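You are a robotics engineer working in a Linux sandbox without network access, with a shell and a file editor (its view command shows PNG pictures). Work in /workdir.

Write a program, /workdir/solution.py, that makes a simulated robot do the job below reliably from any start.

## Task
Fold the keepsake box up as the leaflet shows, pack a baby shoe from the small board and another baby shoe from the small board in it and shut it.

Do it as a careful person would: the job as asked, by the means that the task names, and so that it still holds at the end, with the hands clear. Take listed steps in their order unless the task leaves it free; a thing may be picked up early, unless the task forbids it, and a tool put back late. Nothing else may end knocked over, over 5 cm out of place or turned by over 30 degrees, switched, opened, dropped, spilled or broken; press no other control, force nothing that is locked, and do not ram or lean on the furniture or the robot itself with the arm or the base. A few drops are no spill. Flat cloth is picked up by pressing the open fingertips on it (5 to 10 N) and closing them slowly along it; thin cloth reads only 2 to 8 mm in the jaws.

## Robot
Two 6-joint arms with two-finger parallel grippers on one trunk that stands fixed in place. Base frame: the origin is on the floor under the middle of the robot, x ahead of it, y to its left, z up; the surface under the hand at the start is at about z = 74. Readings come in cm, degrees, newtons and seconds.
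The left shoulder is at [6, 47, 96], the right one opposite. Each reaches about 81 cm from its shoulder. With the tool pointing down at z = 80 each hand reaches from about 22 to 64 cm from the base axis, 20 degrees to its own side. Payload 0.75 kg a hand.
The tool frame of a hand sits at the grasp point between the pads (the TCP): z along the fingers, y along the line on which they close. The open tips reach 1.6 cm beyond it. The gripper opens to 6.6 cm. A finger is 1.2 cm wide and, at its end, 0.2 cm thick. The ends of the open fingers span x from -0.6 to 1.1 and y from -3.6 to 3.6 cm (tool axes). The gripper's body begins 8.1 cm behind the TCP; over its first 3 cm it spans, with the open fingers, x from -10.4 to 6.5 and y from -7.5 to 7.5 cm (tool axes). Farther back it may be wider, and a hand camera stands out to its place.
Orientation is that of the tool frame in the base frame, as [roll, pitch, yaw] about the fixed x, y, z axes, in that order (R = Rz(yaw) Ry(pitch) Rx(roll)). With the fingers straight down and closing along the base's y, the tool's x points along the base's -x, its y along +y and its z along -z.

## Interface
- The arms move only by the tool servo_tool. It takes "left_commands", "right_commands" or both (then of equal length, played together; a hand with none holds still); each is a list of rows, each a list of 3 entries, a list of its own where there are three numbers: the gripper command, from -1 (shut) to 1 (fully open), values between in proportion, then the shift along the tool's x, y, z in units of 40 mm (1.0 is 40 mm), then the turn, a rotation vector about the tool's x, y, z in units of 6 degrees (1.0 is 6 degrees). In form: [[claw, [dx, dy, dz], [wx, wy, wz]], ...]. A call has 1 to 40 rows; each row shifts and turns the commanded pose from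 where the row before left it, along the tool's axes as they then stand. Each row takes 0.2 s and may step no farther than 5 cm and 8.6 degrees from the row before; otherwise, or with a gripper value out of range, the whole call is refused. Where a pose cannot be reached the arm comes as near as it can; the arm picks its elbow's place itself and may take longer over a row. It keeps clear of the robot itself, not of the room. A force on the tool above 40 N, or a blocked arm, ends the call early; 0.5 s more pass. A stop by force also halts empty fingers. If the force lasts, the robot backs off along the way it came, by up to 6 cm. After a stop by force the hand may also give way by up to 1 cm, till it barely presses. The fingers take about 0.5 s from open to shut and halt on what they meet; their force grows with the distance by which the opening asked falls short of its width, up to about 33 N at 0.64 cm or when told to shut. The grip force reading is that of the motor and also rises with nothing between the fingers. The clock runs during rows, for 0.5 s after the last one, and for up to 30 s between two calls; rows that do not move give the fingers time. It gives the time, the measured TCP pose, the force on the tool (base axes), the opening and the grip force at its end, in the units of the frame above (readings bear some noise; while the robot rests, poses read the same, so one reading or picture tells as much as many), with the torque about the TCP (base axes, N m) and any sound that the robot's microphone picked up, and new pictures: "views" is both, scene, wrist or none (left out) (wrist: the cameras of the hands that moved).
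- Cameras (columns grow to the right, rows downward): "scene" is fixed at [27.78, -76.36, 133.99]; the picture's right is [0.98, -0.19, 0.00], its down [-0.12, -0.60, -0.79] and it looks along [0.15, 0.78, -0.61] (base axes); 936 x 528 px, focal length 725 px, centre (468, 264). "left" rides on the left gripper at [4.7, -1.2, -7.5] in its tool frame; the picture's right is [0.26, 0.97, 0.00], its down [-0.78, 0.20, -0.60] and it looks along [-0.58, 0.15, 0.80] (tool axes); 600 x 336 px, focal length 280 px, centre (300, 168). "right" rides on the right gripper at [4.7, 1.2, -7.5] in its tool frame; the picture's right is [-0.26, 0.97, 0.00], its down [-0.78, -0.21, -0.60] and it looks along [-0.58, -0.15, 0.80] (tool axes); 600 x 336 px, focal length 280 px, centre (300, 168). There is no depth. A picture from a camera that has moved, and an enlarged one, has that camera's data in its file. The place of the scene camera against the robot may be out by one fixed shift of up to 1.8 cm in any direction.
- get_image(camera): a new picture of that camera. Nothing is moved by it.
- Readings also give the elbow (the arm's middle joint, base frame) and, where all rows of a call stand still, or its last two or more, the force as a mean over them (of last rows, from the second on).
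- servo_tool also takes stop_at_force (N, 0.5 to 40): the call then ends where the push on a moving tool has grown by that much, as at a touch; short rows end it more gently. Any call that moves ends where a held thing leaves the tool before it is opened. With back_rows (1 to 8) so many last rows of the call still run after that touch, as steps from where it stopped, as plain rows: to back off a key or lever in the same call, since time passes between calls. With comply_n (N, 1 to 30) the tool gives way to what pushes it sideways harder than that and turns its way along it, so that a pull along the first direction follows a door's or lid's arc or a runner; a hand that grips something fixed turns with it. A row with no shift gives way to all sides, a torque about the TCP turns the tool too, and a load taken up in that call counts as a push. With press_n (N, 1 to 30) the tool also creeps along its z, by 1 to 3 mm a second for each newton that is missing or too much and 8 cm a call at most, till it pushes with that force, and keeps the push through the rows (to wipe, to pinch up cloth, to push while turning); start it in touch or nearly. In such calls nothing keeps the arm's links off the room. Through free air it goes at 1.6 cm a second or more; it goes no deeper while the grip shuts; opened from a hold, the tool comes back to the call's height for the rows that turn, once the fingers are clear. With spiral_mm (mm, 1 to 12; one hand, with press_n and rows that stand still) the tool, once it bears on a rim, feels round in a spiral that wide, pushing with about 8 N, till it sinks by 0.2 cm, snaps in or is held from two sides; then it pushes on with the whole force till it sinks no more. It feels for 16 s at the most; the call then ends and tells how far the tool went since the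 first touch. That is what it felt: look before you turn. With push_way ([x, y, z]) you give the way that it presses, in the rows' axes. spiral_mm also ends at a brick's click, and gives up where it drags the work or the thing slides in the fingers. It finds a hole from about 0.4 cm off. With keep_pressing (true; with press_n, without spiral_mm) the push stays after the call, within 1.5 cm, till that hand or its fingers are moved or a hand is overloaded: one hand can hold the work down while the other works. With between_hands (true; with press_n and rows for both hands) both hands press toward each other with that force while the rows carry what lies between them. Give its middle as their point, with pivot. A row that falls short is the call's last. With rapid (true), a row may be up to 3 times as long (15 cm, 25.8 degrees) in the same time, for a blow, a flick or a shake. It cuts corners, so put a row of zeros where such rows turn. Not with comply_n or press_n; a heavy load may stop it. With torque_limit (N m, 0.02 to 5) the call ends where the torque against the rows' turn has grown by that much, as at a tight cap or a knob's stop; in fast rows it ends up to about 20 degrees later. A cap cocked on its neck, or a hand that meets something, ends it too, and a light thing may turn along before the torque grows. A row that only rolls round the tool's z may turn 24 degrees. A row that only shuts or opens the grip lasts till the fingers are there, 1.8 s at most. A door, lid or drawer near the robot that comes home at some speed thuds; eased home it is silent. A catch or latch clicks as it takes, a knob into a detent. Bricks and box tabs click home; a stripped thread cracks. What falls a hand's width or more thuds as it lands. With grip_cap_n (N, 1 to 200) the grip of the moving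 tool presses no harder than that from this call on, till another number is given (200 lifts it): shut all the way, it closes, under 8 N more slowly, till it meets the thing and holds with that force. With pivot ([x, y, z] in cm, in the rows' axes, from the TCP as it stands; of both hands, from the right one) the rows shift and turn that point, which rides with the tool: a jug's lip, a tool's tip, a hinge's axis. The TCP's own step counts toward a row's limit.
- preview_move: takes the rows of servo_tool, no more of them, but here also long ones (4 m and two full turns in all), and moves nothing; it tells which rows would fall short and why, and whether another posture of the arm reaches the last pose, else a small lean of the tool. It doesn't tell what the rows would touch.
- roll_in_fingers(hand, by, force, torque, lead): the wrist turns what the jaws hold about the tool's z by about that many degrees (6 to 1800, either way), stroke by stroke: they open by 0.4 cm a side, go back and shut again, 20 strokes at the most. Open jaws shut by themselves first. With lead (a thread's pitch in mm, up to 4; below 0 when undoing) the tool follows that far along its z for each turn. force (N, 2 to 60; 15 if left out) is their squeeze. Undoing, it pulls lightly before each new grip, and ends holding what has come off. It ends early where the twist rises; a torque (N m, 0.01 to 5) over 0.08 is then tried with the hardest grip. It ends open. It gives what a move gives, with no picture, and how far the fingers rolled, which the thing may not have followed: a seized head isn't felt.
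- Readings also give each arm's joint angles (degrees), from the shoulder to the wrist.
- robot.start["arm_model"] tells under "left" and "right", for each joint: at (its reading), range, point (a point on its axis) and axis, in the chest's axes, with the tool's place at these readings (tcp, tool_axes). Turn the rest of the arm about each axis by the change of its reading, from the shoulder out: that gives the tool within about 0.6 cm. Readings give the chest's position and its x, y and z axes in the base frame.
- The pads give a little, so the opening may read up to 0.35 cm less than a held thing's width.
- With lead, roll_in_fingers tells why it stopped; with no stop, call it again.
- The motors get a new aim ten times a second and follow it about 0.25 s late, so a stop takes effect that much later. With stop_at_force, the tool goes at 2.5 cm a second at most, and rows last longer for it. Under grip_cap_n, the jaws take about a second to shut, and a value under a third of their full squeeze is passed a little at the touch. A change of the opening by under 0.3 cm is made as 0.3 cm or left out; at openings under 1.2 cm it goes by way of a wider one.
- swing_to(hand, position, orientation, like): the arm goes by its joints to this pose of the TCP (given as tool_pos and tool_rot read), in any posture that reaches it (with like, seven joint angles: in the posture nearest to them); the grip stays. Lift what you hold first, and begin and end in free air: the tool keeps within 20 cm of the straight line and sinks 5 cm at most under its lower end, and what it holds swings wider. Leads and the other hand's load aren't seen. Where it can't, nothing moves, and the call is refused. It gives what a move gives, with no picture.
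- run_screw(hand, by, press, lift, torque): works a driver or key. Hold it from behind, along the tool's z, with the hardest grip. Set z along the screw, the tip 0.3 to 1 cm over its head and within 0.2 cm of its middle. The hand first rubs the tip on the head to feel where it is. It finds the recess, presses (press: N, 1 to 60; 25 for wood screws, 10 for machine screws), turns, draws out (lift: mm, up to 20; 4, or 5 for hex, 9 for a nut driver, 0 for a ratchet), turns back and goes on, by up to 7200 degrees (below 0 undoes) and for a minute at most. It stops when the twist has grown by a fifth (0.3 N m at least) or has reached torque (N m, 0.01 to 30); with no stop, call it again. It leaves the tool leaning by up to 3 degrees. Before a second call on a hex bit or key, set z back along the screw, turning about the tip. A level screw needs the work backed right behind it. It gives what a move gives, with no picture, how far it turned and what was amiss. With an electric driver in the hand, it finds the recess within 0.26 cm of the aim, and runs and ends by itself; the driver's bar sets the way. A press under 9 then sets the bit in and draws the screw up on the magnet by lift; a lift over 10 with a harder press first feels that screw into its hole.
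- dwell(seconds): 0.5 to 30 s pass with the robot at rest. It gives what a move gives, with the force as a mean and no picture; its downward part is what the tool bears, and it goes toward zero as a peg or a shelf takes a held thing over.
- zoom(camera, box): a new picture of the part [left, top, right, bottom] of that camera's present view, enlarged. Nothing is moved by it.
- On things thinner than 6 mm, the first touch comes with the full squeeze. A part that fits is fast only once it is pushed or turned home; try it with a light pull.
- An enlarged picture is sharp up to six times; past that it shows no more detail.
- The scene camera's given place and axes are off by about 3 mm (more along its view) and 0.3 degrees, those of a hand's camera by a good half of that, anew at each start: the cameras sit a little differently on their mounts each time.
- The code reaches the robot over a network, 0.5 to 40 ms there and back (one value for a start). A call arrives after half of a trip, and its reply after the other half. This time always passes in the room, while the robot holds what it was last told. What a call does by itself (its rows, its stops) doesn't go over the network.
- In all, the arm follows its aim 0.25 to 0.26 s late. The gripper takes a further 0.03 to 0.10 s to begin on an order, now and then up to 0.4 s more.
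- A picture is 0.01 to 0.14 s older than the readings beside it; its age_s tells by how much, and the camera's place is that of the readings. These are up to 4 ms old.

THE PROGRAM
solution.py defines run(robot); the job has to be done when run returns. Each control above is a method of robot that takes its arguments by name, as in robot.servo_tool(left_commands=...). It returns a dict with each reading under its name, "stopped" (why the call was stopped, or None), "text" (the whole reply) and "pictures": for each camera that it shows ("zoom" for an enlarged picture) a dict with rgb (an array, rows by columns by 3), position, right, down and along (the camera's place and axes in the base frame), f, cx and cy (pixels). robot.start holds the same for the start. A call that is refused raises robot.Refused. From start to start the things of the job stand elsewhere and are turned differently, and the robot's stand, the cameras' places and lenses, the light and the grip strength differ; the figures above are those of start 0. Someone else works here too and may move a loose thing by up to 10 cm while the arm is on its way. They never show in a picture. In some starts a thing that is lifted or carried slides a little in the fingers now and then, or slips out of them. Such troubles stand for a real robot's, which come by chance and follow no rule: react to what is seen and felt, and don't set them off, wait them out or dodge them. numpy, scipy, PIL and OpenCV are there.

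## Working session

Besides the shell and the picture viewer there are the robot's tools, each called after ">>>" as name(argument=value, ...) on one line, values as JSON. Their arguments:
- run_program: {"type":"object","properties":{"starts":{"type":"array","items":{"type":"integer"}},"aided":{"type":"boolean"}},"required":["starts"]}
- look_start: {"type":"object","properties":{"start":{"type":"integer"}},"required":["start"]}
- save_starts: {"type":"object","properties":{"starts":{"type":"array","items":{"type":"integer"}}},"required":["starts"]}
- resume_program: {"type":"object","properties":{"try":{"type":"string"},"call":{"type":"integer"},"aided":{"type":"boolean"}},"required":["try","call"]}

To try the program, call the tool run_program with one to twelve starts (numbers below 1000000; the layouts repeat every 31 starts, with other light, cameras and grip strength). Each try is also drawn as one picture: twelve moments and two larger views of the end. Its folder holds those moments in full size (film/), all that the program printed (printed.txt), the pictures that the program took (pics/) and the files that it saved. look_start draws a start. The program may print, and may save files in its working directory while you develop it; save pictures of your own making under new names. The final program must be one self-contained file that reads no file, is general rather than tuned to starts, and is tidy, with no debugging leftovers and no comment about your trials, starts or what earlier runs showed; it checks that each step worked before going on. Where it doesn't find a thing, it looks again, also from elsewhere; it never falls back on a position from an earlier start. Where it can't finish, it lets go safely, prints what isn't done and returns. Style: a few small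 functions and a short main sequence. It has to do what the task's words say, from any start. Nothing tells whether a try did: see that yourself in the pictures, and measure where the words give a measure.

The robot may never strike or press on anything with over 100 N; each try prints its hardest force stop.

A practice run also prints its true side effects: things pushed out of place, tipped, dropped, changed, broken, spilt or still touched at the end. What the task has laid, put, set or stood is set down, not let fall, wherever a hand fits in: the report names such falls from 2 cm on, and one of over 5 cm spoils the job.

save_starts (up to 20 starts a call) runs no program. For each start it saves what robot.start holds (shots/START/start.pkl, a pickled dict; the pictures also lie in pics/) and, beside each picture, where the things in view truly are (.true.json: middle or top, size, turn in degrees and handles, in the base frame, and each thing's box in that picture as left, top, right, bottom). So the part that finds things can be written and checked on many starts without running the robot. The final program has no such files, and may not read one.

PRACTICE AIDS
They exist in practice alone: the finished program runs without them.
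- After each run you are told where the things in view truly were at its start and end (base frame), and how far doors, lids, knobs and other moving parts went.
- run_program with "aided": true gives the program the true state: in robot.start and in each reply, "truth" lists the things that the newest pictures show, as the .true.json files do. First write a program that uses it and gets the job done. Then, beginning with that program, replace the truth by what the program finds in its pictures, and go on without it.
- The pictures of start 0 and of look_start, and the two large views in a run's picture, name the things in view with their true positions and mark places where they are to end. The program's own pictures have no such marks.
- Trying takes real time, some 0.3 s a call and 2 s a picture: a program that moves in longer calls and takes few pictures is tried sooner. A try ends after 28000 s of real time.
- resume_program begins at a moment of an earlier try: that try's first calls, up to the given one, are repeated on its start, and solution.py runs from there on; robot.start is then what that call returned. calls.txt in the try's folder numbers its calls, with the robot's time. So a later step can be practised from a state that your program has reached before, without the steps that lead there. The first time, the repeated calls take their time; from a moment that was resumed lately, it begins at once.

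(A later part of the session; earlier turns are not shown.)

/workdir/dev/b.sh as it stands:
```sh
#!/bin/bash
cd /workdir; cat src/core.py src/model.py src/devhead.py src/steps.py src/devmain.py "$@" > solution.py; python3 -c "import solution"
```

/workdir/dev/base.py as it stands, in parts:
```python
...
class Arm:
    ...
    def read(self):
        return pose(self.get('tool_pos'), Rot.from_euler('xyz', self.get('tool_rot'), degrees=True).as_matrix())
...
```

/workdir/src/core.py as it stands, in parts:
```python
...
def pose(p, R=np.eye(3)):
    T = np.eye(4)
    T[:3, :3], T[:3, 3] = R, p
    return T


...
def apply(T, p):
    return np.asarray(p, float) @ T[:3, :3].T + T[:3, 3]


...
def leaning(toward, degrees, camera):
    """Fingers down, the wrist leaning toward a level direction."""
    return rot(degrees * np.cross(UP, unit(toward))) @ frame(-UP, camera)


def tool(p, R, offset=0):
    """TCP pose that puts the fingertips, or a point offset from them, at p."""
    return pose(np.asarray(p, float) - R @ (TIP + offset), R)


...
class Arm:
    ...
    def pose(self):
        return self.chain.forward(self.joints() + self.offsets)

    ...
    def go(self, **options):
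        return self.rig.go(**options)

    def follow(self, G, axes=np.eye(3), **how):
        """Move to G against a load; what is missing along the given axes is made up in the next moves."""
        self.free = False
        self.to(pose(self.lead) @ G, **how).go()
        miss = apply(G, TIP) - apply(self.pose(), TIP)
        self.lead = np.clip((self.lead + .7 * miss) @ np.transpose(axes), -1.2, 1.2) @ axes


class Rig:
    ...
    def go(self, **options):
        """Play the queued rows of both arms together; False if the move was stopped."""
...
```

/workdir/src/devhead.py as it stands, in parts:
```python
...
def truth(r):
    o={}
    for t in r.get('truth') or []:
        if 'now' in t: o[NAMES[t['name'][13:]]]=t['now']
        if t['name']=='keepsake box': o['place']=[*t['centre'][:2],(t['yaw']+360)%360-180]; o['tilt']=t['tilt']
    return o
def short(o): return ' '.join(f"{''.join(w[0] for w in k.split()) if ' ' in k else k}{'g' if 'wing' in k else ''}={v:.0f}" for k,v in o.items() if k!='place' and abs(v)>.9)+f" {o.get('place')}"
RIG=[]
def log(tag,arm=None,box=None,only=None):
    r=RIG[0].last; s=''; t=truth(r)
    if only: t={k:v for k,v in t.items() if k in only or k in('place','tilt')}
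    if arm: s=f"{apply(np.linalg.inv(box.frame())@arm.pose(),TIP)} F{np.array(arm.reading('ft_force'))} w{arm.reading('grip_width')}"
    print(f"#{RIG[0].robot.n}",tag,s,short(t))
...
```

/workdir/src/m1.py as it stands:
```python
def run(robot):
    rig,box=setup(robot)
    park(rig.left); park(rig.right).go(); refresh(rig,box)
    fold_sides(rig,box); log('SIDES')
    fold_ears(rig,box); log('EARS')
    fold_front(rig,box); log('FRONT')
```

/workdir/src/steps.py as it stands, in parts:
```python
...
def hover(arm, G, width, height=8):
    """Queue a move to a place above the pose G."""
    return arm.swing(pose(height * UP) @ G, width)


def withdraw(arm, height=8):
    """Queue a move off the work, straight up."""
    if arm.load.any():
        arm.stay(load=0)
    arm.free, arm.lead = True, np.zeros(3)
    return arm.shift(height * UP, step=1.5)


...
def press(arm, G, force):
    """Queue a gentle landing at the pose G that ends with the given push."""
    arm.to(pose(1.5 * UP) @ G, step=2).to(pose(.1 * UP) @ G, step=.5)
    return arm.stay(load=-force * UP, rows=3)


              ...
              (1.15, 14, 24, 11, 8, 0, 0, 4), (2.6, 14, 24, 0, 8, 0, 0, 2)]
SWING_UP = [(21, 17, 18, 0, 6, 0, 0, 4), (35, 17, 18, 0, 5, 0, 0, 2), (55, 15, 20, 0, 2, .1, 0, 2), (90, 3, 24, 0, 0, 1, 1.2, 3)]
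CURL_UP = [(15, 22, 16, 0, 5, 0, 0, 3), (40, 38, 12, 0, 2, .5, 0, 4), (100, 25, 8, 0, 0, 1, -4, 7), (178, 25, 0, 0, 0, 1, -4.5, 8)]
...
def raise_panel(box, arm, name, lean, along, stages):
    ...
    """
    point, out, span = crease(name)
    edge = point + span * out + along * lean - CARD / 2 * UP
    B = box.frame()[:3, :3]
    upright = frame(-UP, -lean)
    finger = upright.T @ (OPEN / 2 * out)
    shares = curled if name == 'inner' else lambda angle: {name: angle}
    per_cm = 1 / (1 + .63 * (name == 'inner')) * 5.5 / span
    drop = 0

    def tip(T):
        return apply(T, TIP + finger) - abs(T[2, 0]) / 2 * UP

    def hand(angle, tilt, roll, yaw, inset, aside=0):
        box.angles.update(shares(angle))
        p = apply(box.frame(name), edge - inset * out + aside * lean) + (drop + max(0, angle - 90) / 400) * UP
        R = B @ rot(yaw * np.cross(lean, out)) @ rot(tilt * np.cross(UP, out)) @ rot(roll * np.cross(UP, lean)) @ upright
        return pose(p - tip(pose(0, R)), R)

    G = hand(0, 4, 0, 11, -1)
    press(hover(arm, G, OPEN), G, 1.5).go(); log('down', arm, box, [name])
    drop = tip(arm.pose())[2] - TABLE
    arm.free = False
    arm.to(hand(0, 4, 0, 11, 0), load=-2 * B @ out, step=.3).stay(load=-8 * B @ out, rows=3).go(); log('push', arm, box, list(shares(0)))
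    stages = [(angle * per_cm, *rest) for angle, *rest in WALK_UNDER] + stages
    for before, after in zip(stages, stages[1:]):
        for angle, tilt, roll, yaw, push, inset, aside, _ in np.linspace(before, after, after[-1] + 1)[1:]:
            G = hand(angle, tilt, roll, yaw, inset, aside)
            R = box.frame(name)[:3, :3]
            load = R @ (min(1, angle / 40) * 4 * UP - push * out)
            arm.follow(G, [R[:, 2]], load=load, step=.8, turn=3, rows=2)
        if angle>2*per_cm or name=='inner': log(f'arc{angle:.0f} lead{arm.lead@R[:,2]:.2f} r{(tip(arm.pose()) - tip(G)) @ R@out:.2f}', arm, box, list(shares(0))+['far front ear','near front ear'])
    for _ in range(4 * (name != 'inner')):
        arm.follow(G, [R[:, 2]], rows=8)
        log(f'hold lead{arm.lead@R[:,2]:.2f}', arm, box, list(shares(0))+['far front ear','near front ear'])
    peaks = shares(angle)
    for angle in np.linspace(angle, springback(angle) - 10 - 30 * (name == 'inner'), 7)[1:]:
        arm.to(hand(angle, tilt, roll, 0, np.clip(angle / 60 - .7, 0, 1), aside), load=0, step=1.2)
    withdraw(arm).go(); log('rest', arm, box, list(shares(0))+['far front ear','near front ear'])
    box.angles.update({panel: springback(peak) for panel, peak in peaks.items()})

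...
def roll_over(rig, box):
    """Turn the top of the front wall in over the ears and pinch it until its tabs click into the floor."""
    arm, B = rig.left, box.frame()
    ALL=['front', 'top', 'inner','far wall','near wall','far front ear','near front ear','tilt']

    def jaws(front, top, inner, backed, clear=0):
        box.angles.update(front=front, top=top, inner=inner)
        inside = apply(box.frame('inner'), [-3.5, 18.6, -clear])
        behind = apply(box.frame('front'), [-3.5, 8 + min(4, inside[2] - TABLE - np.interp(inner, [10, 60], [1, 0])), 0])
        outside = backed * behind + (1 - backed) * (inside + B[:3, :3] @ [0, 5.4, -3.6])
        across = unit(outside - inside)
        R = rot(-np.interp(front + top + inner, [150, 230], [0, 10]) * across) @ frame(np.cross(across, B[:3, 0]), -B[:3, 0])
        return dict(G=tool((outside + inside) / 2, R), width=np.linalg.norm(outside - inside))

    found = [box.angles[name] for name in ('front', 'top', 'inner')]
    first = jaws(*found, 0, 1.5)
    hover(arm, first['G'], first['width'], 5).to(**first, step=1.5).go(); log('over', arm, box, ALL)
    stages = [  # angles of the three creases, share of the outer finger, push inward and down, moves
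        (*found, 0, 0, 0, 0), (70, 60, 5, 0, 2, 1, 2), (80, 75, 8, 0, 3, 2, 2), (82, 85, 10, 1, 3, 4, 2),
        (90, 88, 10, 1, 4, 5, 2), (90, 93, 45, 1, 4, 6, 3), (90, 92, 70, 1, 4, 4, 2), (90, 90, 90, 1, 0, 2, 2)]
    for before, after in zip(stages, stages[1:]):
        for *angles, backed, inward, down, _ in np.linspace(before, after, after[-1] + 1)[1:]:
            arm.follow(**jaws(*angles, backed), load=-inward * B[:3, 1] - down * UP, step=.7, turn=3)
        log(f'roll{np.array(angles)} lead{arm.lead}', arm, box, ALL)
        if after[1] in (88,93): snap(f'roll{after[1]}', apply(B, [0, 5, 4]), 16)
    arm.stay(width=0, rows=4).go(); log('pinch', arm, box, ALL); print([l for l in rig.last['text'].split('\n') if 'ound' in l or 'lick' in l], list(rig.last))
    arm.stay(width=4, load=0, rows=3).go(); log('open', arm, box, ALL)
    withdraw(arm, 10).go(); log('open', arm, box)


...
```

```bash
cd /workdir; cut -c1-170 runs/040_start0/printed.txt | head -75
```

```text
#9 slid  top=1 [36.2, -8.8, 6.0]
#13 slid  top=1 [36.0, -9.2, 5.0]
#17 slid  top=1 [35.8, -9.2, 4.0]
#20 down [11.4 -2.7  0.3] F[-1.  -2.2 12.4] w6.5  [35.9, -9.6, 3.0]
#21 push [10.6 -2.7  0.3] F[9.4 1.4 8.3] w6.61  [35.9, -9.6, 3.0]
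#41 arc3 lead0.29 r-0.31 [10.1 -2.   1.3] F[10.4  2.4 -2.6] w6.61 fw=9 [35.9, -9.6, 3.0]
#45 arc21 lead0.74 r-0.61 [ 9.6 -2.2  3. ] F[ 0.8 -2.4 -0.6] w6.61 fw=26 [35.8, -9.7, 3.0]
#47 arc35 lead0.46 r-0.69 [ 8.9 -2.1  4.2] F[ 7.5  2.2 -3.4] w6.61 fw=40 [35.8, -9.7, 3.0]
#49 arc55 lead0.09 r-0.70 [ 7.6 -2.1  5.2] F[ 6.7  3.  -2.6] w6.61 fw=59 [35.8, -9.7, 3.0]
#52 arc90 lead-0.39 r-0.05 [ 5.  -2.8  5.1] F[ 5.8  3.7 -1.7] w6.61 fw=88 [35.8, -9.7, 3.0]
#58 arc146 lead0.09 r-0.05 [ 1.5 -3.9  3.9] F[2.6 1.4 8.3] w6.61 fw=136 ffe=-3 [35.8, -9.7, 3.0]
#59 hold lead0.21 [ 1.4 -3.9  3.7] F[2.3 0.1 8.2] w6.61 fw=140 ffe=-10 [35.8, -9.7, 3.0]
#60 hold lead0.24 [ 1.3 -3.9  3.6] F[3.  1.1 8.6] w6.61 fw=141 ffe=-13 [35.8, -9.7, 3.0]
#61 hold lead0.25 [ 1.3 -3.9  3.6] F[2.7 1.  9.1] w6.61 fw=141 ffe=-14 [35.8, -9.7, 3.0]
#62 hold lead0.25 [ 1.2 -3.9  3.6] F[3.7 1.2 7.7] w6.61 fw=142 ffe=-14 [35.8, -9.7, 3.0]
#63 rest [ 6.1 -4.1 13.4] F[-0.1  0.3 -1.8] w6.61 fw=83 [35.8, -9.7, 3.0]
#70 slid  fw=83 [39.8, -8.3, -10.0]
#74 down [-11.7   2.9   0.3] F[-1.2  1.3  8.7] w6.61  [39.8, -8.2, -9.0]
#75 push [-10.4   3.    0.3] F[-7.7  1.9 -1.2] w6.61  [39.9, -8.3, -10.0]
#95 arc3 lead0.21 r-0.64 [-9.8  2.8  1.3] F[-5.9  1.7 -1. ] w6.61 nw=10 [40.2, -8.4, -11.0]
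#99 arc21 lead0.56 r-0.67 [-9.5  3.1  2.9] F[-3.4 -0.4 -5.6] w6.61 nw=24 [40.2, -8.4, -11.0]
#101 arc35 lead-0.54 r-1.47 [-7.4  3.6  4.9] F[ 0.2 -0.7 -2.4] w6.61 nw=6 [40.2, -8.4, -11.0]
#103 arc55 lead-1.00 r-0.92 [-7.6  3.1  4.8] F[-0.5  1.3  0.4] w6.61 nw=6 [40.2, -8.4, -11.0]
#106 arc90 lead-1.14 r-0.35 [-5.   4.4  4.7] F[-1.1  2.6  0.8] w6.61 nw=6 [40.2, -8.4, -11.0]
#112 arc146 lead-0.74 r-0.42 [-1.6  5.   3.3] F[-1.6  3.   0. ] w6.61 nw=6 [40.2, -8.4, -11.0]
#113 hold lead-0.80 [-1.5  5.   3.2] F[-3.5  2.1  0.6] w6.61 nw=6 [40.2, -8.4, -11.0]
#114 hold lead-0.82 [-1.5  5.   3.3] F[ 2.8 -3.9 -2. ] w6.61 nw=6 [40.2, -8.4, -11.0]
#115 hold lead-0.83 [-1.5  5.   3.3] F[ 2.7 -2.6 -1.9] w6.61 nw=6 [40.2, -8.4, -11.0]
#116 hold lead-0.83 [-1.5  5.   3.3] F[ 1.8 -2.5 -0.6] w6.61 nw=6 [40.2, -8.4, -11.0]
#117 rest [-6.3  4.3 13.1] F[ 0.5 -0.5 -0.7] w6.61 nw=6 [40.2, -8.4, -11.0]
#119 SIDES  fw=83 nw=6 [40.1, -8.3, -11.0]
#124 slid  fw=83 [39.6, -5.2, -4.0]
#128 slid   [38.8, -4.8, -3.0]
#131 around [-10.8 -11.7   3.1] F[0.7 0.  2. ] w6.61 nw=6 [38.8, -4.9, -3.0]
#132 clamp [ -8.1 -11.4   3. ] F[-1.6 -1.4 -0.1] w0.0 nw=6 [38.8, -4.9, -3.0]
#134 peak155 [-6.6 -4.4  3. ] F[0.  0.6 0.3] w0.0 nw=6 [38.8, -4.9, -3.0]
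#135 open [-4.6 -7.7  3.1] F[ 2.5  2.  -1. ] w3.99 nw=6 [38.8, -4.9, -3.0]
#136 rest [-4.6 -7.6  9.1] F[ 0.5  0.4 -2.1] w3.99 nw=6 [38.8, -4.9, -3.0]
#140 around [-10.8  11.7   3.1] F[-0.4 -0.8  1.3] w6.61 nw=6 [38.8, -4.9, -3.0]
#141 clamp [-8.2 11.6  2.8] F[-1.7  2.5  0.2] w0.0 nw=6 [38.8, -4.9, -3.0]
#143 peak155 [-6.8  4.6  2.6] F[0.9 0.1 0.5] w0.0 nw=6 [38.8, -4.9, -3.0]
#144 open [-4.6  7.8  3. ] F[ 1.9 -3.1 -1.2] w3.99 nw=6 [38.8, -4.9, -3.0]
#145 rest [-4.5  7.9  8.9] F[ 0.2  0.6 -1.9] w3.99 nw=6 [38.8, -4.9, -3.0]
#154 slid  fw=82 nw=6 [33.9, -15.2, 2.0]
#157 around [ 8.4 11.3  2.5] F[0.4 0.6 0.3] w6.61 fw=82 [34.0, -15.3, 2.0]
#158 clamp [ 8.2 11.5  2.8] F[ 2.5  2.7 -0.4] w0.19 fw=86 [34.0, -15.3, 3.0]
#160 peak155 [6.9 5.2 3.3] F[-1.2  0.8  0.2] w0.38 ffe=144 fw=81 [34.6, -15.2, 4.0]
#161 open [4.9 7.7 3.4] F[-2.7 -3.   1. ] w3.99 ffe=85 fw=83 [34.2, -15.3, 3.0]
#162 rest [4.8 7.7 9.5] F[-0.4  0.4 -0.9] w3.99 ffe=85 fw=83 [34.2, -15.3, 3.0]
#167 around [  8.6 -11.5   3.1] F[0.6 0.1 1.1] w6.57 fw=83 [34.2, -15.5, 3.0]
#168 clamp [  8.3 -11.3   3.1] F[ 2.2  1.6 -1.1] w0.19 fbe=-1 fw=86 [34.2, -15.5, 3.0]
#170 peak155 [ 6.8 -4.9  3.3] F[-4.  -7.1  6.9] w0.27 fbe=150 fw=82 [34.2, -15.5, 3.0]
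#171 open [ 4.6 -7.6  3.3] F[ 0.4  1.3 -1.5] w3.99 fbe=88 fw=84 [34.2, -15.5, 3.0]
#172 rest [ 4.6 -7.6  9.3] F[ 0.4 -0.3 -3.5] w3.99 fbe=88 fw=84 [34.2, -15.5, 3.0]
#174 EARS  fbe=88 fw=84 nw=7 ffe=85 [34.2, -15.5, 3.0]
#180 slid  fbe=88 fw=84 nw=7 [35.0, -9.7, 0.0]
#183 down [ 1.1 17.6  0.2] F[-1.9  0.3  9.5] w6.61  [35.1, -9.6, 0.0]
#184 push [ 1.5 16.4  0.2] F[ 0.   8.8 -1.5] w6.61  [35.1, -9.6, 0.0]
#185 arc0 lead0.05 r-0.11 [ 1.5 16.4  0.2] F[ 0.   8.4 -1.1] w6.61 ffe=85 [35.1, -9.6, 0.0]
#190 arc1 lead0.24 r-0.15 [ 1.4 16.4  0.5] F[-2.3  8.5  1.5] w6.61 front=2 ffe=85 [35.1, -9.6, 1.0]
#192 arc1 lead0.20 r-0.17 [ 0.3 16.4  0.9] F[-3.3  8.   1.5] w6.61 front=2 ffe=85 [35.1, -9.6, 1.0]
#196 arc1 lead0.09 r-0.19 [ 0.4 16.4  0.8] F[ 3.5  2.5 -2.1] w6.61 front=3 ffe=85 [35.1, -9.6, 1.0]
#198 arc1 lead-0.03 r-0.22 [ 1.4 16.4  0.8] F[ 3.5  2.9 -2. ] w6.61 top=1 front=2 ffe=85 [35.1, -9.6, 1.0]
#202 arc1 lead0.09 r-0.37 [ 1.2 16.3  1. ] F[-2.1  7.5  0.9] w6.61 inner=1 top=2 front=3 ffe=85 [35.1, -9.6, 1.0]
#204 arc2 lead0.12 r-0.41 [ 0.6 16.2  1.2] F[-2.7  6.8  1.9] w6.61 inner=2 top=2 front=4 ffe=85 [35.1, -9.6, 1.0]
#207 arc15 lead-0.13 r-0.53 [ 0.4 16.   3.7] F[ 3.  -0.9 -2.2] w6.61 inner=4 top=5 front=10 ffe=85 [35.1, -9.6, 1.0]
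#211 arc40 lead-0.23 r-0.31 [ 0.5 14.7  7.9] F[ 1.3 -1.4 -1.8] w6.61 inner=8 top=9 front=25 ffe=85 [35.1, -9.6, 1.0]
#218 arc100 lead-0.11 r-0.41 [-3.4  5.1 11.8] F[-1.3  5.   0.2] w6.61 inner=5 top=5 front=87 ffe=89 [35.1, -9.6, 1.0]
#226 arc178 lead-0.53 r-0.28 [-3.5  0.9  7.5] F[ 1.5 -1.7  4.2] w6.57 inner=19 top=72 front=88 ffe=94 [35.1, -9.6, 1.0]
#227 rest [-3.7 11.  18.7] F[ 0.9  0.6 -1.2] w6.61 ffe=85 inner=6 front=51 top=34 [35.1, -9.6, 1.0]
#228 over [-3.5 15.7  7.8] F[-0.1 -1.6  0.8] w6.61 inner=6 top=34 fw=84 front=51 ffe=85 nw=7 [35.1, -9.6, 1.0]
#230 roll[70. 60.  5.] lead[0.2 0.  0. ] [-3.6  9.4  7.1] F[-0.7  3.1  1.5] w6.61 top=48 inner=8 front=77 fw=84 ffe=87 nw=7 [35.1, -9.6, 1.0]
#232 roll[80. 75.  8.] lead[ 0.4  0.2 -0. ] [-3.6  7.   5.5] F[-1.5  2.6  3.4] w6.61 top=62 inner=12 front=88 fw=84 ffe=93 nw=7 [35.1, -9.6, 1.0]
#234 roll[82. 85. 10.] lead[0.6 0.4 0.1] [-3.6  6.3  4.9] F[-1.8  2.6  3.8] w5.28 top=73 inner=16 front=91 fw=86 ffe=98 nw=7 [35.1, -9.6, 1.0]
#236 roll[90. 88. 10.] lead[0.5 0.4 0.2] [-3.4  5.8  4.5] F[-1.1  4.7  6.1] w5.24 top=72 inner=28 front=91 fw=87 ffe=98 nw=7 [35.1, -9.6, 1.0]
```

View /workdir/runs/040_start0/film.png

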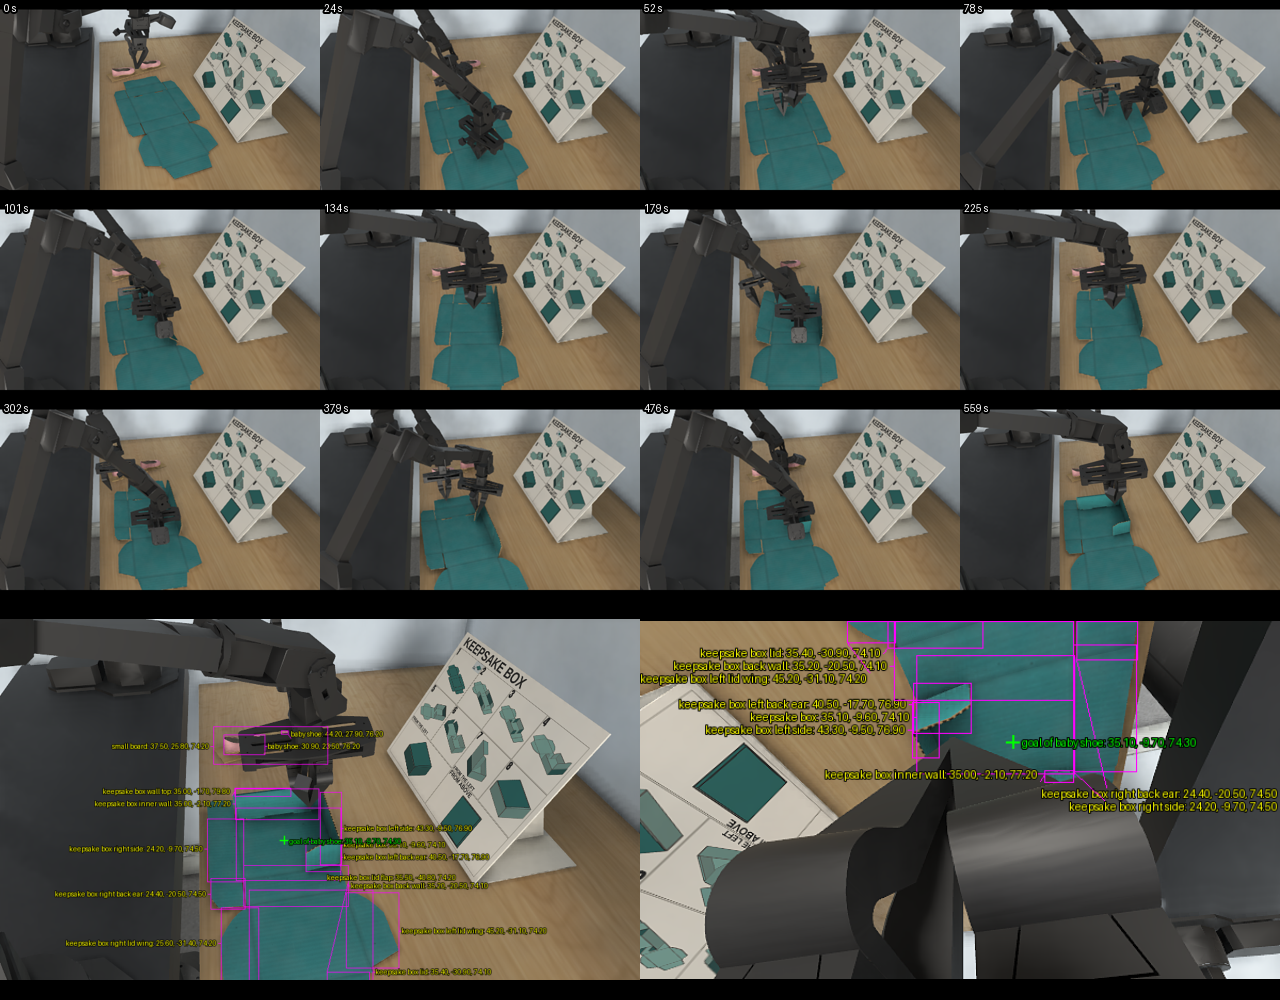

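```bash
cd /workdir; grep -n -i "click\|sound\|heard" -r runs/040_start0/*.txt | head; tail -12 runs/040_start0/calls.txt | cut -c1-250; python3 - <<'E'
s=open('src/steps.py').read()
s=s.replace("""    drop = 0

""","""    drop = gone = 0

""")
s=s.replace("""            G = hand(angle, tilt, roll, yaw, inset, aside)
""","""            G = hand(angle, tilt, roll, yaw, max(inset, gone), aside)
""")
s=s.replace("""            arm.follow(G, [R[:, 2]], load=load, step=.8, turn=3, rows=2)
""","""            arm.follow(G, [R[:, 2]], load=load, step=.8, turn=3, rows=2)
            gone = np.clip(gone + .6 * (push > 0) * (tip(G) - tip(arm.pose())) @ R @ out, -.5, 1.3)
""")
s=s.replace("max(inset, gone), aside)","inset + gone * min(1, push / 4), aside)")
s=s.replace("(push > 0) * (tip(G)","(push > 3) * (tip(G)")
s=s.replace("""r{(tip(arm.pose()) - tip(G)) @ R@out:.2f}'""","""r{(tip(arm.pose()) - tip(G)) @ R@out:.2f} g{gone:.2f}'""")
s=s.replace("(55, 15, 20, 0, 2, .1, 0, 2)","(55, 15, 20, 0, 2, .4, 0, 2)")
s=s.replace("""    withdraw(arm, 10).go(); log('open', arm, box)
""","""    withdraw(arm, 7).go(); log('open', arm, box, ALL)
    for u in (-4, 4):
        G = tool(apply(B, [u, 7.8, 5.8]), leaning(B[:3, 1], 10, B[:3, 1]))
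        press(hover(arm, G, 0, 3), G, 12).go(); log('top', arm, box, ALL)
        withdraw(arm, 3).go(); log('top', arm, box, ALL)
""")
open('src/steps.py','w').write(s)
s=open('src/devhead.py').read()
s=s.replace("""            return o
""","""            for l in o.get('text','').split('\\n'):
                if any(w in l.lower() for w in ('click','sound','heard','thud','microph')): print('SOUND',s.n,l[:200])
            return o
""")
open('src/devhead.py','w').write(s)
E
dev/b.sh src/m1.py; python3 dev/fake.py 0
```

```text
239 538.5 s servo_tool
240 539.9 s servo_tool
241 540.0 s zoom
242 541.5 s servo_tool
243 542.9 s servo_tool
244 544.1 s servo_tool
245 545.4 s servo_tool
246 546.7 s servo_tool
247 547.8 s servo_tool
248 549.8 s servo_tool
249 558.4 s servo_tool
250 559.1 s servo_tool
calls 235 time 518.8999999999995 #239 FRONT   None!! 22 follow:214<raise_panel:466<fold_sides:556 hands 1.4 L.cam R.rail row1/2
!! 23 follow:214<raise_panel:466<fold_sides:556 hands 0.9 L.cam R.rail row1/2
!! 24 follow:214<raise_panel:466<fold_sides:556 hands 0.9 L.cam R.rail row1/2
!! 25 follow:214<raise_panel:466<fold_sides:556 hands 0.8 L.cam R.rail row0/4
!! 65 raise_panel:459<fold_sides:560 left phantom 34 q[ 64.  58.  58.  -4.  63. 155.] at [32. -3. 74.]
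!! 66 follow:214<raise_panel:466<fold_sides:560 left phantom 34 q[ 62.  56.  57.  -5.  62. 156.] at [34. -3. 76.]
!! 167 raise_panel:459<fold_front:582 left finger1 in shoe zone y=17.5 z=77.0
!! 210 raise_panel:475<fold_front:582 hands 1.5 L.finger-1 R.rail row0/19
```

>>> run_program(starts=[0], aided=true)

```text
start 0: the program ran to its end; ended at 584 s after 258 calls; force stops 0; side effects: none; picture: runs/041_start0/film.png
truly, at the start (base frame, cm): keepsake box middle [41.0, -1.6, 74.1], turned -171.0 degrees; baby shoe middle [44.2, 27.9, 76.2], turned -68.0 degrees; keepsake box inside top [41.0, -1.8, 74.3], turned -171.0 degrees; baby shoe middle [30.9, 23.5, 76.2], turned -73.0 degrees; keepsake box right side middle [30.2, -3.4, 74.1], turned to -0.0 degrees (shut 90.0, open 0.0); keepsake box right back ear middle [32.0, -14.0, 74.1], turned to 0.0 degrees (shut 90.0, open 0.0); keepsake box back wall middle [42.8, -12.4, 74.1], turned to -0.0 degrees (shut 90.0, open 0.0); keepsake box right front ear middle [28.5, 7.2, 74.1], turned to -0.0 degrees (shut 90.0, open 0.0); keepsake box right lid wing middle [34.9, -24.6, 74.1], turned to 0.0 degrees (shut 90.0, open 0.0); keepsake box lid middle [44.5, -22.6, 74.1], turned to 0.0 degrees (shut 90.0, open 0.0); keepsake box front wall middle [39.2, 9.2, 74.1], turned to -0.0 degrees (shut 90.0, open 0.0); keepsake box left side middle [51.8, 0.2, 74.1], turned to -0.0 degrees (shut 90.0, open 0.0); keepsake box left back ear middle [53.5, -10.4, 74.1], turned to 0.0 degrees (shut 90.0, open 0.0); keepsake box wall top middle [38.7, 12.2, 74.1], turned to -0.0 degrees (shut 90.0, open 0.0); small board middle [37.5, 25.8, 74.2], turned -71.0 degrees; keepsake box inner wall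 middle [38.2, 15.2, 74.1], turned to -0.0 degrees (shut 90.0, open 0.0)
truly, at the end (base frame, cm): keepsake box middle [35.7, -8.1, 74.1], turned 179.0 degrees; baby shoe middle [44.2, 27.9, 76.2], turned -68.0 degrees; keepsake box inside top [35.7, -8.2, 74.3], turned 179.0 degrees; baby shoe middle [30.9, 23.5, 76.2], turned -73.0 degrees; small board middle [37.5, 25.8, 74.2], turned -71.0 degrees; keepsake box left back ear middle [41.2, -17.0, 77.2], turned to 70.9 degrees (shut 90.0, open 0.0); keepsake box lid middle [35.2, -29.4, 74.1], turned to -0.0 degrees (shut 90.0, open 0.0); keepsake box right back ear middle [29.8, -15.9, 77.4], turned to 87.7 degrees (shut 90.0, open 0.0); keepsake box back wall middle [35.5, -19.0, 74.1], turned to 0.0 degrees (shut 90.0, open 0.0); keepsake box left lid wing middle [45.0, -29.9, 74.2], turned to 0.7 degrees (shut 90.0, open 0.0); keepsake box right lid wing middle [25.4, -29.5, 74.2], turned to 0.4 degrees (shut 90.0, open 0.0); keepsake box lid flap middle [35.0, -39.3, 74.2], turned to 0.5 degrees (shut 90.0, open 0.0); keepsake box left side middle [44.1, -8.3, 76.9], turned to 84.0 degrees (shut 90.0, open 0.0); keepsake box wall top middle [36.0, 3.9, 78.5], turned to 30.9 degrees (shut 90.0, open 0.0); keepsake box right side middle [27.1, -7.9, 76.9], turned to 79.8 degrees (shut 90.0, open 0.0); keepsake box inner wall middle [35.9, 1.8, 80.3], turned to 68.6 degrees (shut 90.0, open 0.0)
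truly, parts that move: keepsake box right side turns from 90 (shut) to 0 (open) degrees: -0 at the start, -0 to 136.8 on the way, 79.8 at the end; keepsake box right back ear turns from 90 (shut) to 0 (open) degrees: 0 at the start, -4.4 to 149.8 on the way, 87.7 at the end; keepsake box back wall turns from 90 (shut) to 0 (open) degrees: -0 at the start, -0.2 to 0.1 on the way, 0 at the end; keepsake box right front ear turns from 90 (shut) to 0 (open) degrees: -0 at the start, -4.4 to 152.2 on the way, 90 at the end; keepsake box right lid wing turns from 90 (shut) to 0 (open) degrees: 0 at the start, 0 to 0.5 on the way, 0.4 at the end; keepsake box lid turns from 90 (shut) to 0 (open) degrees: 0 at the start, -0.2 to 0.2 on the way, -0 at the end; keepsake box front wall turns from 90 (shut) to 0 (open) degrees: -0 at the start, -0.9 to 92.3 on the way, 46.5 at the end; keepsake box left side turns from 90 (shut) to 0 (open) degrees: -0 at the start, -0 to 141.7 on the way, 84 at the end
02 nw=81 [35.2, -9.4, 0.0]
#238 roll[82. 85. 10.] lead[ 0.2  0.3 -0. ] [-3.5  6.4  4.9] F[-1.6  4.1  7.2] w5.36 top=49 nfe=98 inner=42 front=91 fw=83 ffe=99 nw=82 [35.2, -9.4, 0.0]
#240 roll[90. 88. 10.] lead[0.1 0.2 0.1] [-3.4  5.7  4.5] F[-1.   4.9  5.2] w5.32 inner=59 top=44 nfe=97 front=91 fw=83 nw=83 ffe=97 [35.2, -9.4, 0.0]
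#244 roll[90. 93. 45.] lead[0.1 0.2 0.1] [-3.5  6.4  2.5] F[-0.8  4.4  8.1] w3.72 nfe=92 inner=96 front=91 top=43 fw=85 nw=85 ffe=92 [35.2, -9.4, 0.0]
STOP 246 stopped in row 2 (left hand): the held thing left the tool; the commanded pose is now the measured one
STOP 247 stopped in row 2 (left hand): the held thing left the tool; the commanded pose is now the measured one
#247 roll[90. 92. 70.] lead[0.2 0.2 0.2] [-3.8  6.9  1.4] F[-0.2 -2.   3.3] w2.32 nfe=90 inner=111 front=90 top=51 fw=87 nw=87 ffe=90 [35.0, -9.6, 0.0]
STOP 248 stopped in row 2 (left hand): the held thing left the tool; the commanded pose is now the measured one
#249 roll[90. 90. 90.] lead[ 0.3 -0.1  0.2] [-3.6  7.9  1.3] F[ 1.6 -6.  -1.6] w0.8 nfe=90 front=90 inner=122 top=58 fw=88 ffe=90 nw=88 [35.3, -9.3, 0.0]
#250 pinch [-3.4  8.2  1.3] F[ 2.  -3.3  0.7] w0.8 nfe=90 front=90 inner=120 top=59 fw=88 ffe=90 nw=88 [35.5, -9.1, 0.0]
[] ['stopped', 'text', 't', 'left_tool_pos', 'left_tool_rot', 'left_ft_force', 'left_mean force', 'left_wrist_torque', 'left_grip_width', 'left_grasp_force', 'left_joint angles', 'left_elbow', 'right_tool_pos', 'right_tool_rot', 'right_ft_force', 'right_mean force', 'right_wrist_torque', 'right_grip_width', 'right_grasp_force', 'right_joint angles', 'right_elbow', "left joints allow a turn about the tool's z of", 'chest position', 'chest axes', 'truth', 'pictures']
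#251 open [-3.2  7.8  1.7] F[0.1 0.3 0.3] w3.95 nfe=89 inner=101 front=88 top=45 nw=87 fw=87 ffe=89 [35.6, -8.2, -2.0]
#252 open [-3.5  8.1  8.3] F[-0.3 -0.5 -2.2] w3.95 inner=69 nfe=88 top=31 fw=84 front=52 nw=80 ffe=87 [35.5, -8.3, -1.0]
#253 top [-3.8  7.3  6.7] F[ 0.5 -4.8 17.7] w0.0 nfe=95 inner=82 top=34 fw=84 front=50 nw=81 ffe=86 [35.5, -8.3, -1.0]
#254 top [-3.8  7.8  8.9] F[-0.3  0.3 -1.6] w0.0 inner=69 nfe=90 fw=84 top=31 front=47 nw=80 ffe=84 [35.5, -8.3, -1.0]
#255 top [4.1 7.6 6.1] F[ 2.6 -2.9 16.4] w0.0 inner=88 ffe=90 top=35 front=45 fw=90 nfe=102 nw=88 [35.7, -8.1, -1.0]
#256 top [4.  7.7 8.7] F[ 1.4 -1.1 -0.6] w0.0 inner=69 ffe=87 fw=90 top=31 front=46 nfe=90 nw=80 [35.7, -8.1, -1.0]
#258 FRONT  fbe=71 nbe=88 fw=84 top=31 nw=80 inner=69 [35.7, -8.1, -1.0]
```

```bash
cd /workdir; f=$(ls -d runs/* | tail -1); cut -c1-190 $f/printed.txt | grep -v "hold\|^\[\]" | head -78
```

```text
#9 slid  top=1 [36.4, -8.8, 6.0]
#13 slid  top=1 [36.2, -9.1, 4.0]
#17 slid  top=1 [35.7, -9.1, 2.0]
#20 down [11.4 -2.6  0.3] F[-2.2 -2.8  8.8] w6.57  [35.9, -9.4, 2.0]
#21 push [10.6 -2.7  0.4] F[ 5.7 -1.2  5.8] w6.61  [35.9, -9.4, 2.0]
#41 arc3 lead0.47 r-0.15 g0.31 [10.1 -2.1  1.3] F[11.4  2.3 -2.8] w6.61 fw=10 [35.7, -9.4, 2.0]
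#45 arc21 lead0.71 r-0.09 g0.58 [ 9.6 -2.2  2.9] F[ 3.1 -2.8 -0.4] w6.61 fw=26 [35.7, -9.5, 1.0]
#47 arc35 lead0.38 r-0.08 g0.69 [ 8.9 -2.2  4.1] F[ 9.4  2.  -1.8] w6.61 fw=41 [35.6, -9.5, 1.0]
#49 arc55 lead0.20 r-0.07 g0.70 [ 7.7 -2.2  5.1] F[ 6.7  1.  -1.7] w6.61 fw=58 [35.6, -9.5, 1.0]
#52 arc90 lead-0.36 r-0.06 g0.70 [ 4.8 -2.8  5.1] F[ 5.6  3.6 -2.1] w6.61 fw=90 [35.6, -9.5, 1.0]
#58 arc146 lead0.14 r-0.22 g0.70 [ 1.7 -4.   3.8] F[3.5 0.8 4.6] w6.61 fw=136 ffe=-2 [35.6, -9.5, 1.0]
#63 rest [ 6.2 -4.  13.3] F[-0.4  0.  -1.4] w6.61 fw=83 [35.6, -9.5, 1.0]
#70 slid  fw=83 [39.9, -8.3, -9.0]
#74 down [-11.8   3.    0.2] F[ 0.2  0.6 11.6] w6.61  [40.0, -8.2, -9.0]
#75 push [-10.3   2.9   0.3] F[-5.4 -0.7 -1.5] w6.61  [40.1, -8.3, -9.0]
#95 arc3 lead0.30 r-0.08 g0.66 [-9.8  2.7  1.3] F[-8.   3.6 -0.5] w6.61 nw=8 [40.4, -8.4, -10.0]
#99 arc21 lead0.76 r-0.04 g0.81 [-9.4  2.7  2.8] F[-6.1  0.2 -3.4] w6.61 nw=22 [40.5, -8.4, -11.0]
#101 arc35 lead0.81 r-0.02 g0.84 [-8.8  2.7  3.9] F[-6.8  3.2 -2.6] w6.61 nw=35 [40.5, -8.4, -11.0]
#103 arc55 lead0.49 r-0.10 g0.81 [-7.5  2.5  5. ] F[-4.9  3.3  0.2] w6.61 nw=55 [40.5, -8.4, -11.0]
#106 arc90 lead0.34 r0.07 g0.81 [-4.9  3.3  5.1] F[-5.9  1.8  0.7] w6.61 nw=83 [40.5, -8.4, -11.0]
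#112 arc146 lead0.14 r-0.83 g0.81 [-1.9  4.1  3. ] F[-3.4  1.1  6.7] w6.61 nw=136 nfe=-2 [40.5, -8.4, -11.0]
#117 rest [-6.4  4.3 13.2] F[ 0.5 -0.4 -2.8] w6.61 nw=79 nfe=-1 [40.5, -8.4, -11.0]
#119 SIDES  nbe=-1 nw=79 fw=83 nfe=-1 [40.5, -8.4, -11.0]
#124 slid  nbe=-1 nfe=-1 nw=79 [39.6, -5.4, -4.0]
#128 slid  nbe=-1 nfe=-1 nw=79 [39.1, -5.0, -2.0]
#132 slid  nbe=-1 nfe=-1 nw=79 [38.6, -4.8, -2.0]
#135 around [ -8.7 -11.7   3. ] F[0.6 0.  1.3] w6.61 nbe=-1 nw=79 [38.6, -4.8, -2.0]
#136 clamp [ -8.3 -11.4   3.1] F[-1.5  0.   1.6] w0.19 nw=87 [38.6, -4.8, -2.0]
#138 peak155 [-6.6 -4.8  3.3] F[-3.1 -5.6  8.4] w0.23 nbe=150 nw=86 [38.7, -4.8, -2.0]
#139 open [-4.5 -7.7  3.3] F[ 1.2  2.1 -1.6] w3.99 nbe=89 nw=80 [38.7, -4.8, -2.0]
#140 rest [-4.4 -7.7  9.3] F[-0.3 -0.5 -2.5] w3.99 nbe=89 nw=80 [38.7, -4.8, -2.0]
#144 around [-8.8 11.7  3. ] F[0.9 0.  1.3] w6.61 nfe=-1 nw=80 [38.7, -4.8, -2.0]
#145 clamp [-8.4 11.6  3. ] F[-3.3  4.7  3.6] w0.19 nfe=-1 nw=87 [38.7, -4.8, -2.0]
#147 peak155 [-6.6  4.3  3.1] F[-0.4 -1.6  5.2] w0.19 nfe=152 nw=86 [38.7, -4.8, -2.0]
#148 open [-4.6  7.9  3.1] F[ 1.1 -1.7 -0.8] w3.99 nfe=90 nw=80 [38.7, -4.8, -2.0]
#149 rest [-4.5  8.   9.1] F[ 0.4  0.4 -1.6] w3.99 nfe=90 nw=80 [38.7, -4.8, -2.0]
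#158 slid  nbe=88 fw=82 nw=79 nfe=90 [33.9, -15.4, 3.0]
#161 around [ 8.9 11.2  2.5] F[-0.1  0.5  0.4] w6.61 fw=82 [34.0, -15.5, 3.0]
#162 clamp [ 8.3 11.5  3.1] F[2.6 1.8 0.6] w0.19 fw=87 [34.0, -15.5, 3.0]
#164 peak155 [6.8 4.8 3.3] F[-1.2  0.4  0.7] w0.34 ffe=146 fw=82 [34.4, -15.4, 4.0]
#165 open [4.6 7.7 3.3] F[-0.7 -2.3  0.5] w3.99 ffe=86 fw=84 [34.1, -15.5, 3.0]
#166 rest [4.5 7.7 9.4] F[ 0.4 -0.1 -1.1] w3.99 ffe=86 fw=84 [34.1, -15.5, 3.0]
#171 around [  8.7 -11.7   3. ] F[0.8 0.1 1.3] w6.57 fw=84 [34.2, -15.7, 3.0]
#172 clamp [  8.3 -11.2   3.1] F[ 3.1  1.1 -0.1] w0.19 fbe=-1 fw=87 [34.2, -15.7, 3.0]
#174 peak155 [ 6.8 -5.   3.3] F[-3.6 -6.8  6. ] w0.3 fbe=149 fw=81 [34.2, -15.7, 3.0]
#175 open [ 4.6 -7.5  3.4] F[ 1.9  2.6 -1.4] w3.99 fbe=88 fw=84 [34.2, -15.7, 3.0]
#176 rest [ 4.6 -7.7  9.3] F[ 0.1  0.4 -1.9] w3.99 fbe=88 fw=84 [34.2, -15.7, 3.0]
#178 EARS  fbe=88 nbe=88 fw=84 nw=79 ffe=86 nfe=90 [34.2, -15.7, 3.0]
#184 slid  fbe=88 nbe=88 fw=84 nw=79 [35.1, -9.4, 0.0]
#187 down [ 1.5 17.6  0.2] F[ 0.1  0.3 10.6] w6.61  [35.1, -9.4, 0.0]
#188 push [ 1.6 16.5  0.3] F[-1.8  7.  -0.7] w6.61  [35.1, -9.4, 0.0]
#189 arc0 lead-0.00 r-0.08 g0.05 [ 1.6 16.5  0.3] F[-1.9  8.6 -1.3] w6.61 ffe=86 nfe=89 [35.1, -9.4, 0.0]
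#194 arc1 lead0.24 r-0.03 g0.15 [ 1.5 16.4  0.5] F[-3.2  9.5  1.3] w6.61 front=2 ffe=86 nfe=89 [35.1, -9.4, 0.0]
#196 arc1 lead0.32 r0.05 g0.17 [ 0.4 16.4  0.8] F[-4.  10.3  1.8] w6.61 front=2 ffe=86 nfe=89 [35.1, -9.4, 0.0]
#200 arc1 lead0.13 r-0.04 g0.20 [ 0.5 16.3  0.8] F[ 2.2  4.2 -2.1] w6.61 front=2 ffe=86 nfe=89 [35.1, -9.4, 0.0]
#202 arc1 lead0.17 r0.06 g0.24 [ 1.6 16.4  0.6] F[ 2.2  4.1 -1. ] w6.61 front=2 ffe=86 nfe=89 [35.2, -9.4, 0.0]
#206 arc1 lead0.22 r-0.06 g0.34 [ 1.5 16.3  1.1] F[-3.2  7.4  2. ] w6.61 inner=1 top=2 front=3 ffe=86 nfe=89 [35.2, -9.4, 0.0]
#208 arc2 lead0.33 r-0.07 g0.41 [ 0.9 16.1  1.2] F[-4.1  9.7  1.4] w6.61 inner=2 top=2 front=4 ffe=86 nfe=89 [35.2, -9.4, 0.0]
#211 arc15 lead0.11 r-0.16 g0.68 [ 1.  15.7  3.7] F[ 2.   0.3 -2.1] w6.61 inner=6 top=6 front=11 ffe=86 nfe=89 [35.2, -9.4, 0.0]
#215 arc40 lead-0.14 r-0.32 g0.83 [ 0.8 14.3  7.7] F[ 2.2 -1.2 -2.1] w6.61 inner=9 top=10 front=25 ffe=86 nfe=89 [35.2, -9.4, 0.0]
#222 arc100 lead-0.11 r-0.49 g0.83 [-3.   5.  11.7] F[-1.4  4.6 -0.3] w6.61 inner=5 top=5 nfe=89 front=88 ffe=89 [35.2, -9.4, 0.0]
#230 arc178 lead-0.32 r-0.10 g0.83 [-3.2  0.7  7.9] F[ 1.7 -3.3  7.1] w6.54 inner=25 top=58 nfe=104 front=91 ffe=98 [35.2, -9.4, 0.0]
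#231 rest [-3.4 11.1 18.6] F[ 1.1  0.3 -1.7] w6.61 ffe=86 inner=9 front=51 nfe=90 top=29 [35.2, -9.4, 0.0]
#232 over [-3.6 15.8  7.9] F[ 0.7 -1.1  1.1] w6.61 inner=9 top=29 fw=83 front=51 nfe=90 nw=80 ffe=86 [35.2, -9.4, 0.0]
#234 roll[70. 60.  5.] lead[ 0.1 -0.   0.1] [-3.6  9.3  7.1] F[-1.4  2.9  1. ] w6.61 top=40 inner=12 nfe=90 front=80 fw=83 ffe=88 nw=80 [35.2, -9.4, 0.0]
#236 roll[80. 75.  8.] lead[ 0.1  0.2 -0.1] [-3.5  6.9  5.5] F[-1.8  4.3  4.3] w6.61 top=46 inner=24 nfe=98 front=92 fw=83 ffe=102 nw=81 [35.2, -9.4, 0.0]
#238 roll[82. 85. 10.] lead[ 0.2  0.3 -0. ] [-3.5  6.4  4.9] F[-1.6  4.1  7.2] w5.36 top=49 nfe=98 inner=42 front=91 fw=83 ffe=99 nw=82 [35.2, -9.4, 0.0]
#240 roll[90. 88. 10.] lead[0.1 0.2 0.1] [-3.4  5.7  4.5] F[-1.   4.9  5.2] w5.32 inner=59 top=44 nfe=97 front=91 fw=83 nw=83 ffe=97 [35.2, -9.4, 0.0]
#244 roll[90. 93. 45.] lead[0.1 0.2 0.1] [-3.5  6.4  2.5] F[-0.8  4.4  8.1] w3.72 nfe=92 inner=96 front=91 top=43 fw=85 nw=85 ffe=92 [35.2, -9.4, 0.0]
STOP 246 stopped in row 2 (left hand): the held thing left the tool; the commanded pose is now the measured one
STOP 247 stopped in row 2 (left hand): the held thing left the tool; the commanded pose is now the measured one
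#247 roll[90. 92. 70.] lead[0.2 0.2 0.2] [-3.8  6.9  1.4] F[-0.2 -2.   3.3] w2.32 nfe=90 inner=111 front=90 top=51 fw=87 nw=87 ffe=90 [35.0, -9.6, 0.0]
STOP 248 stopped in row 2 (left hand): the held thing left the tool; the commanded pose is now the measured one
#249 roll[90. 90. 90.] lead[ 0.3 -0.1  0.2] [-3.6  7.9  1.3] F[ 1.6 -6.  -1.6] w0.8 nfe=90 front=90 inner=122 top=58 fw=88 ffe=90 nw=88 [35.3, -9.3, 0.0]
#250 pinch [-3.4  8.2  1.3] F[ 2.  -3.3  0.7] w0.8 nfe=90 front=90 inner=120 top=59 fw=88 ffe=90 nw=88 [35.5, -9.1, 0.0]
#251 open [-3.2  7.8  1.7] F[0.1 0.3 0.3] w3.95 nfe=89 inner=101 front=88 top=45 nw=87 fw=87 ffe=89 [35.6, -8.2, -2.0]
#252 open [-3.5  8.1  8.3] F[-0.3 -0.5 -2.2] w3.95 inner=69 nfe=88 top=31 fw=84 front=52 nw=80 ffe=87 [35.5, -8.3, -1.0]
#253 top [-3.8  7.3  6.7] F[ 0.5 -4.8 17.7] w0.0 nfe=95 inner=82 top=34 fw=84 front=50 nw=81 ffe=86 [35.5, -8.3, -1.0]
```

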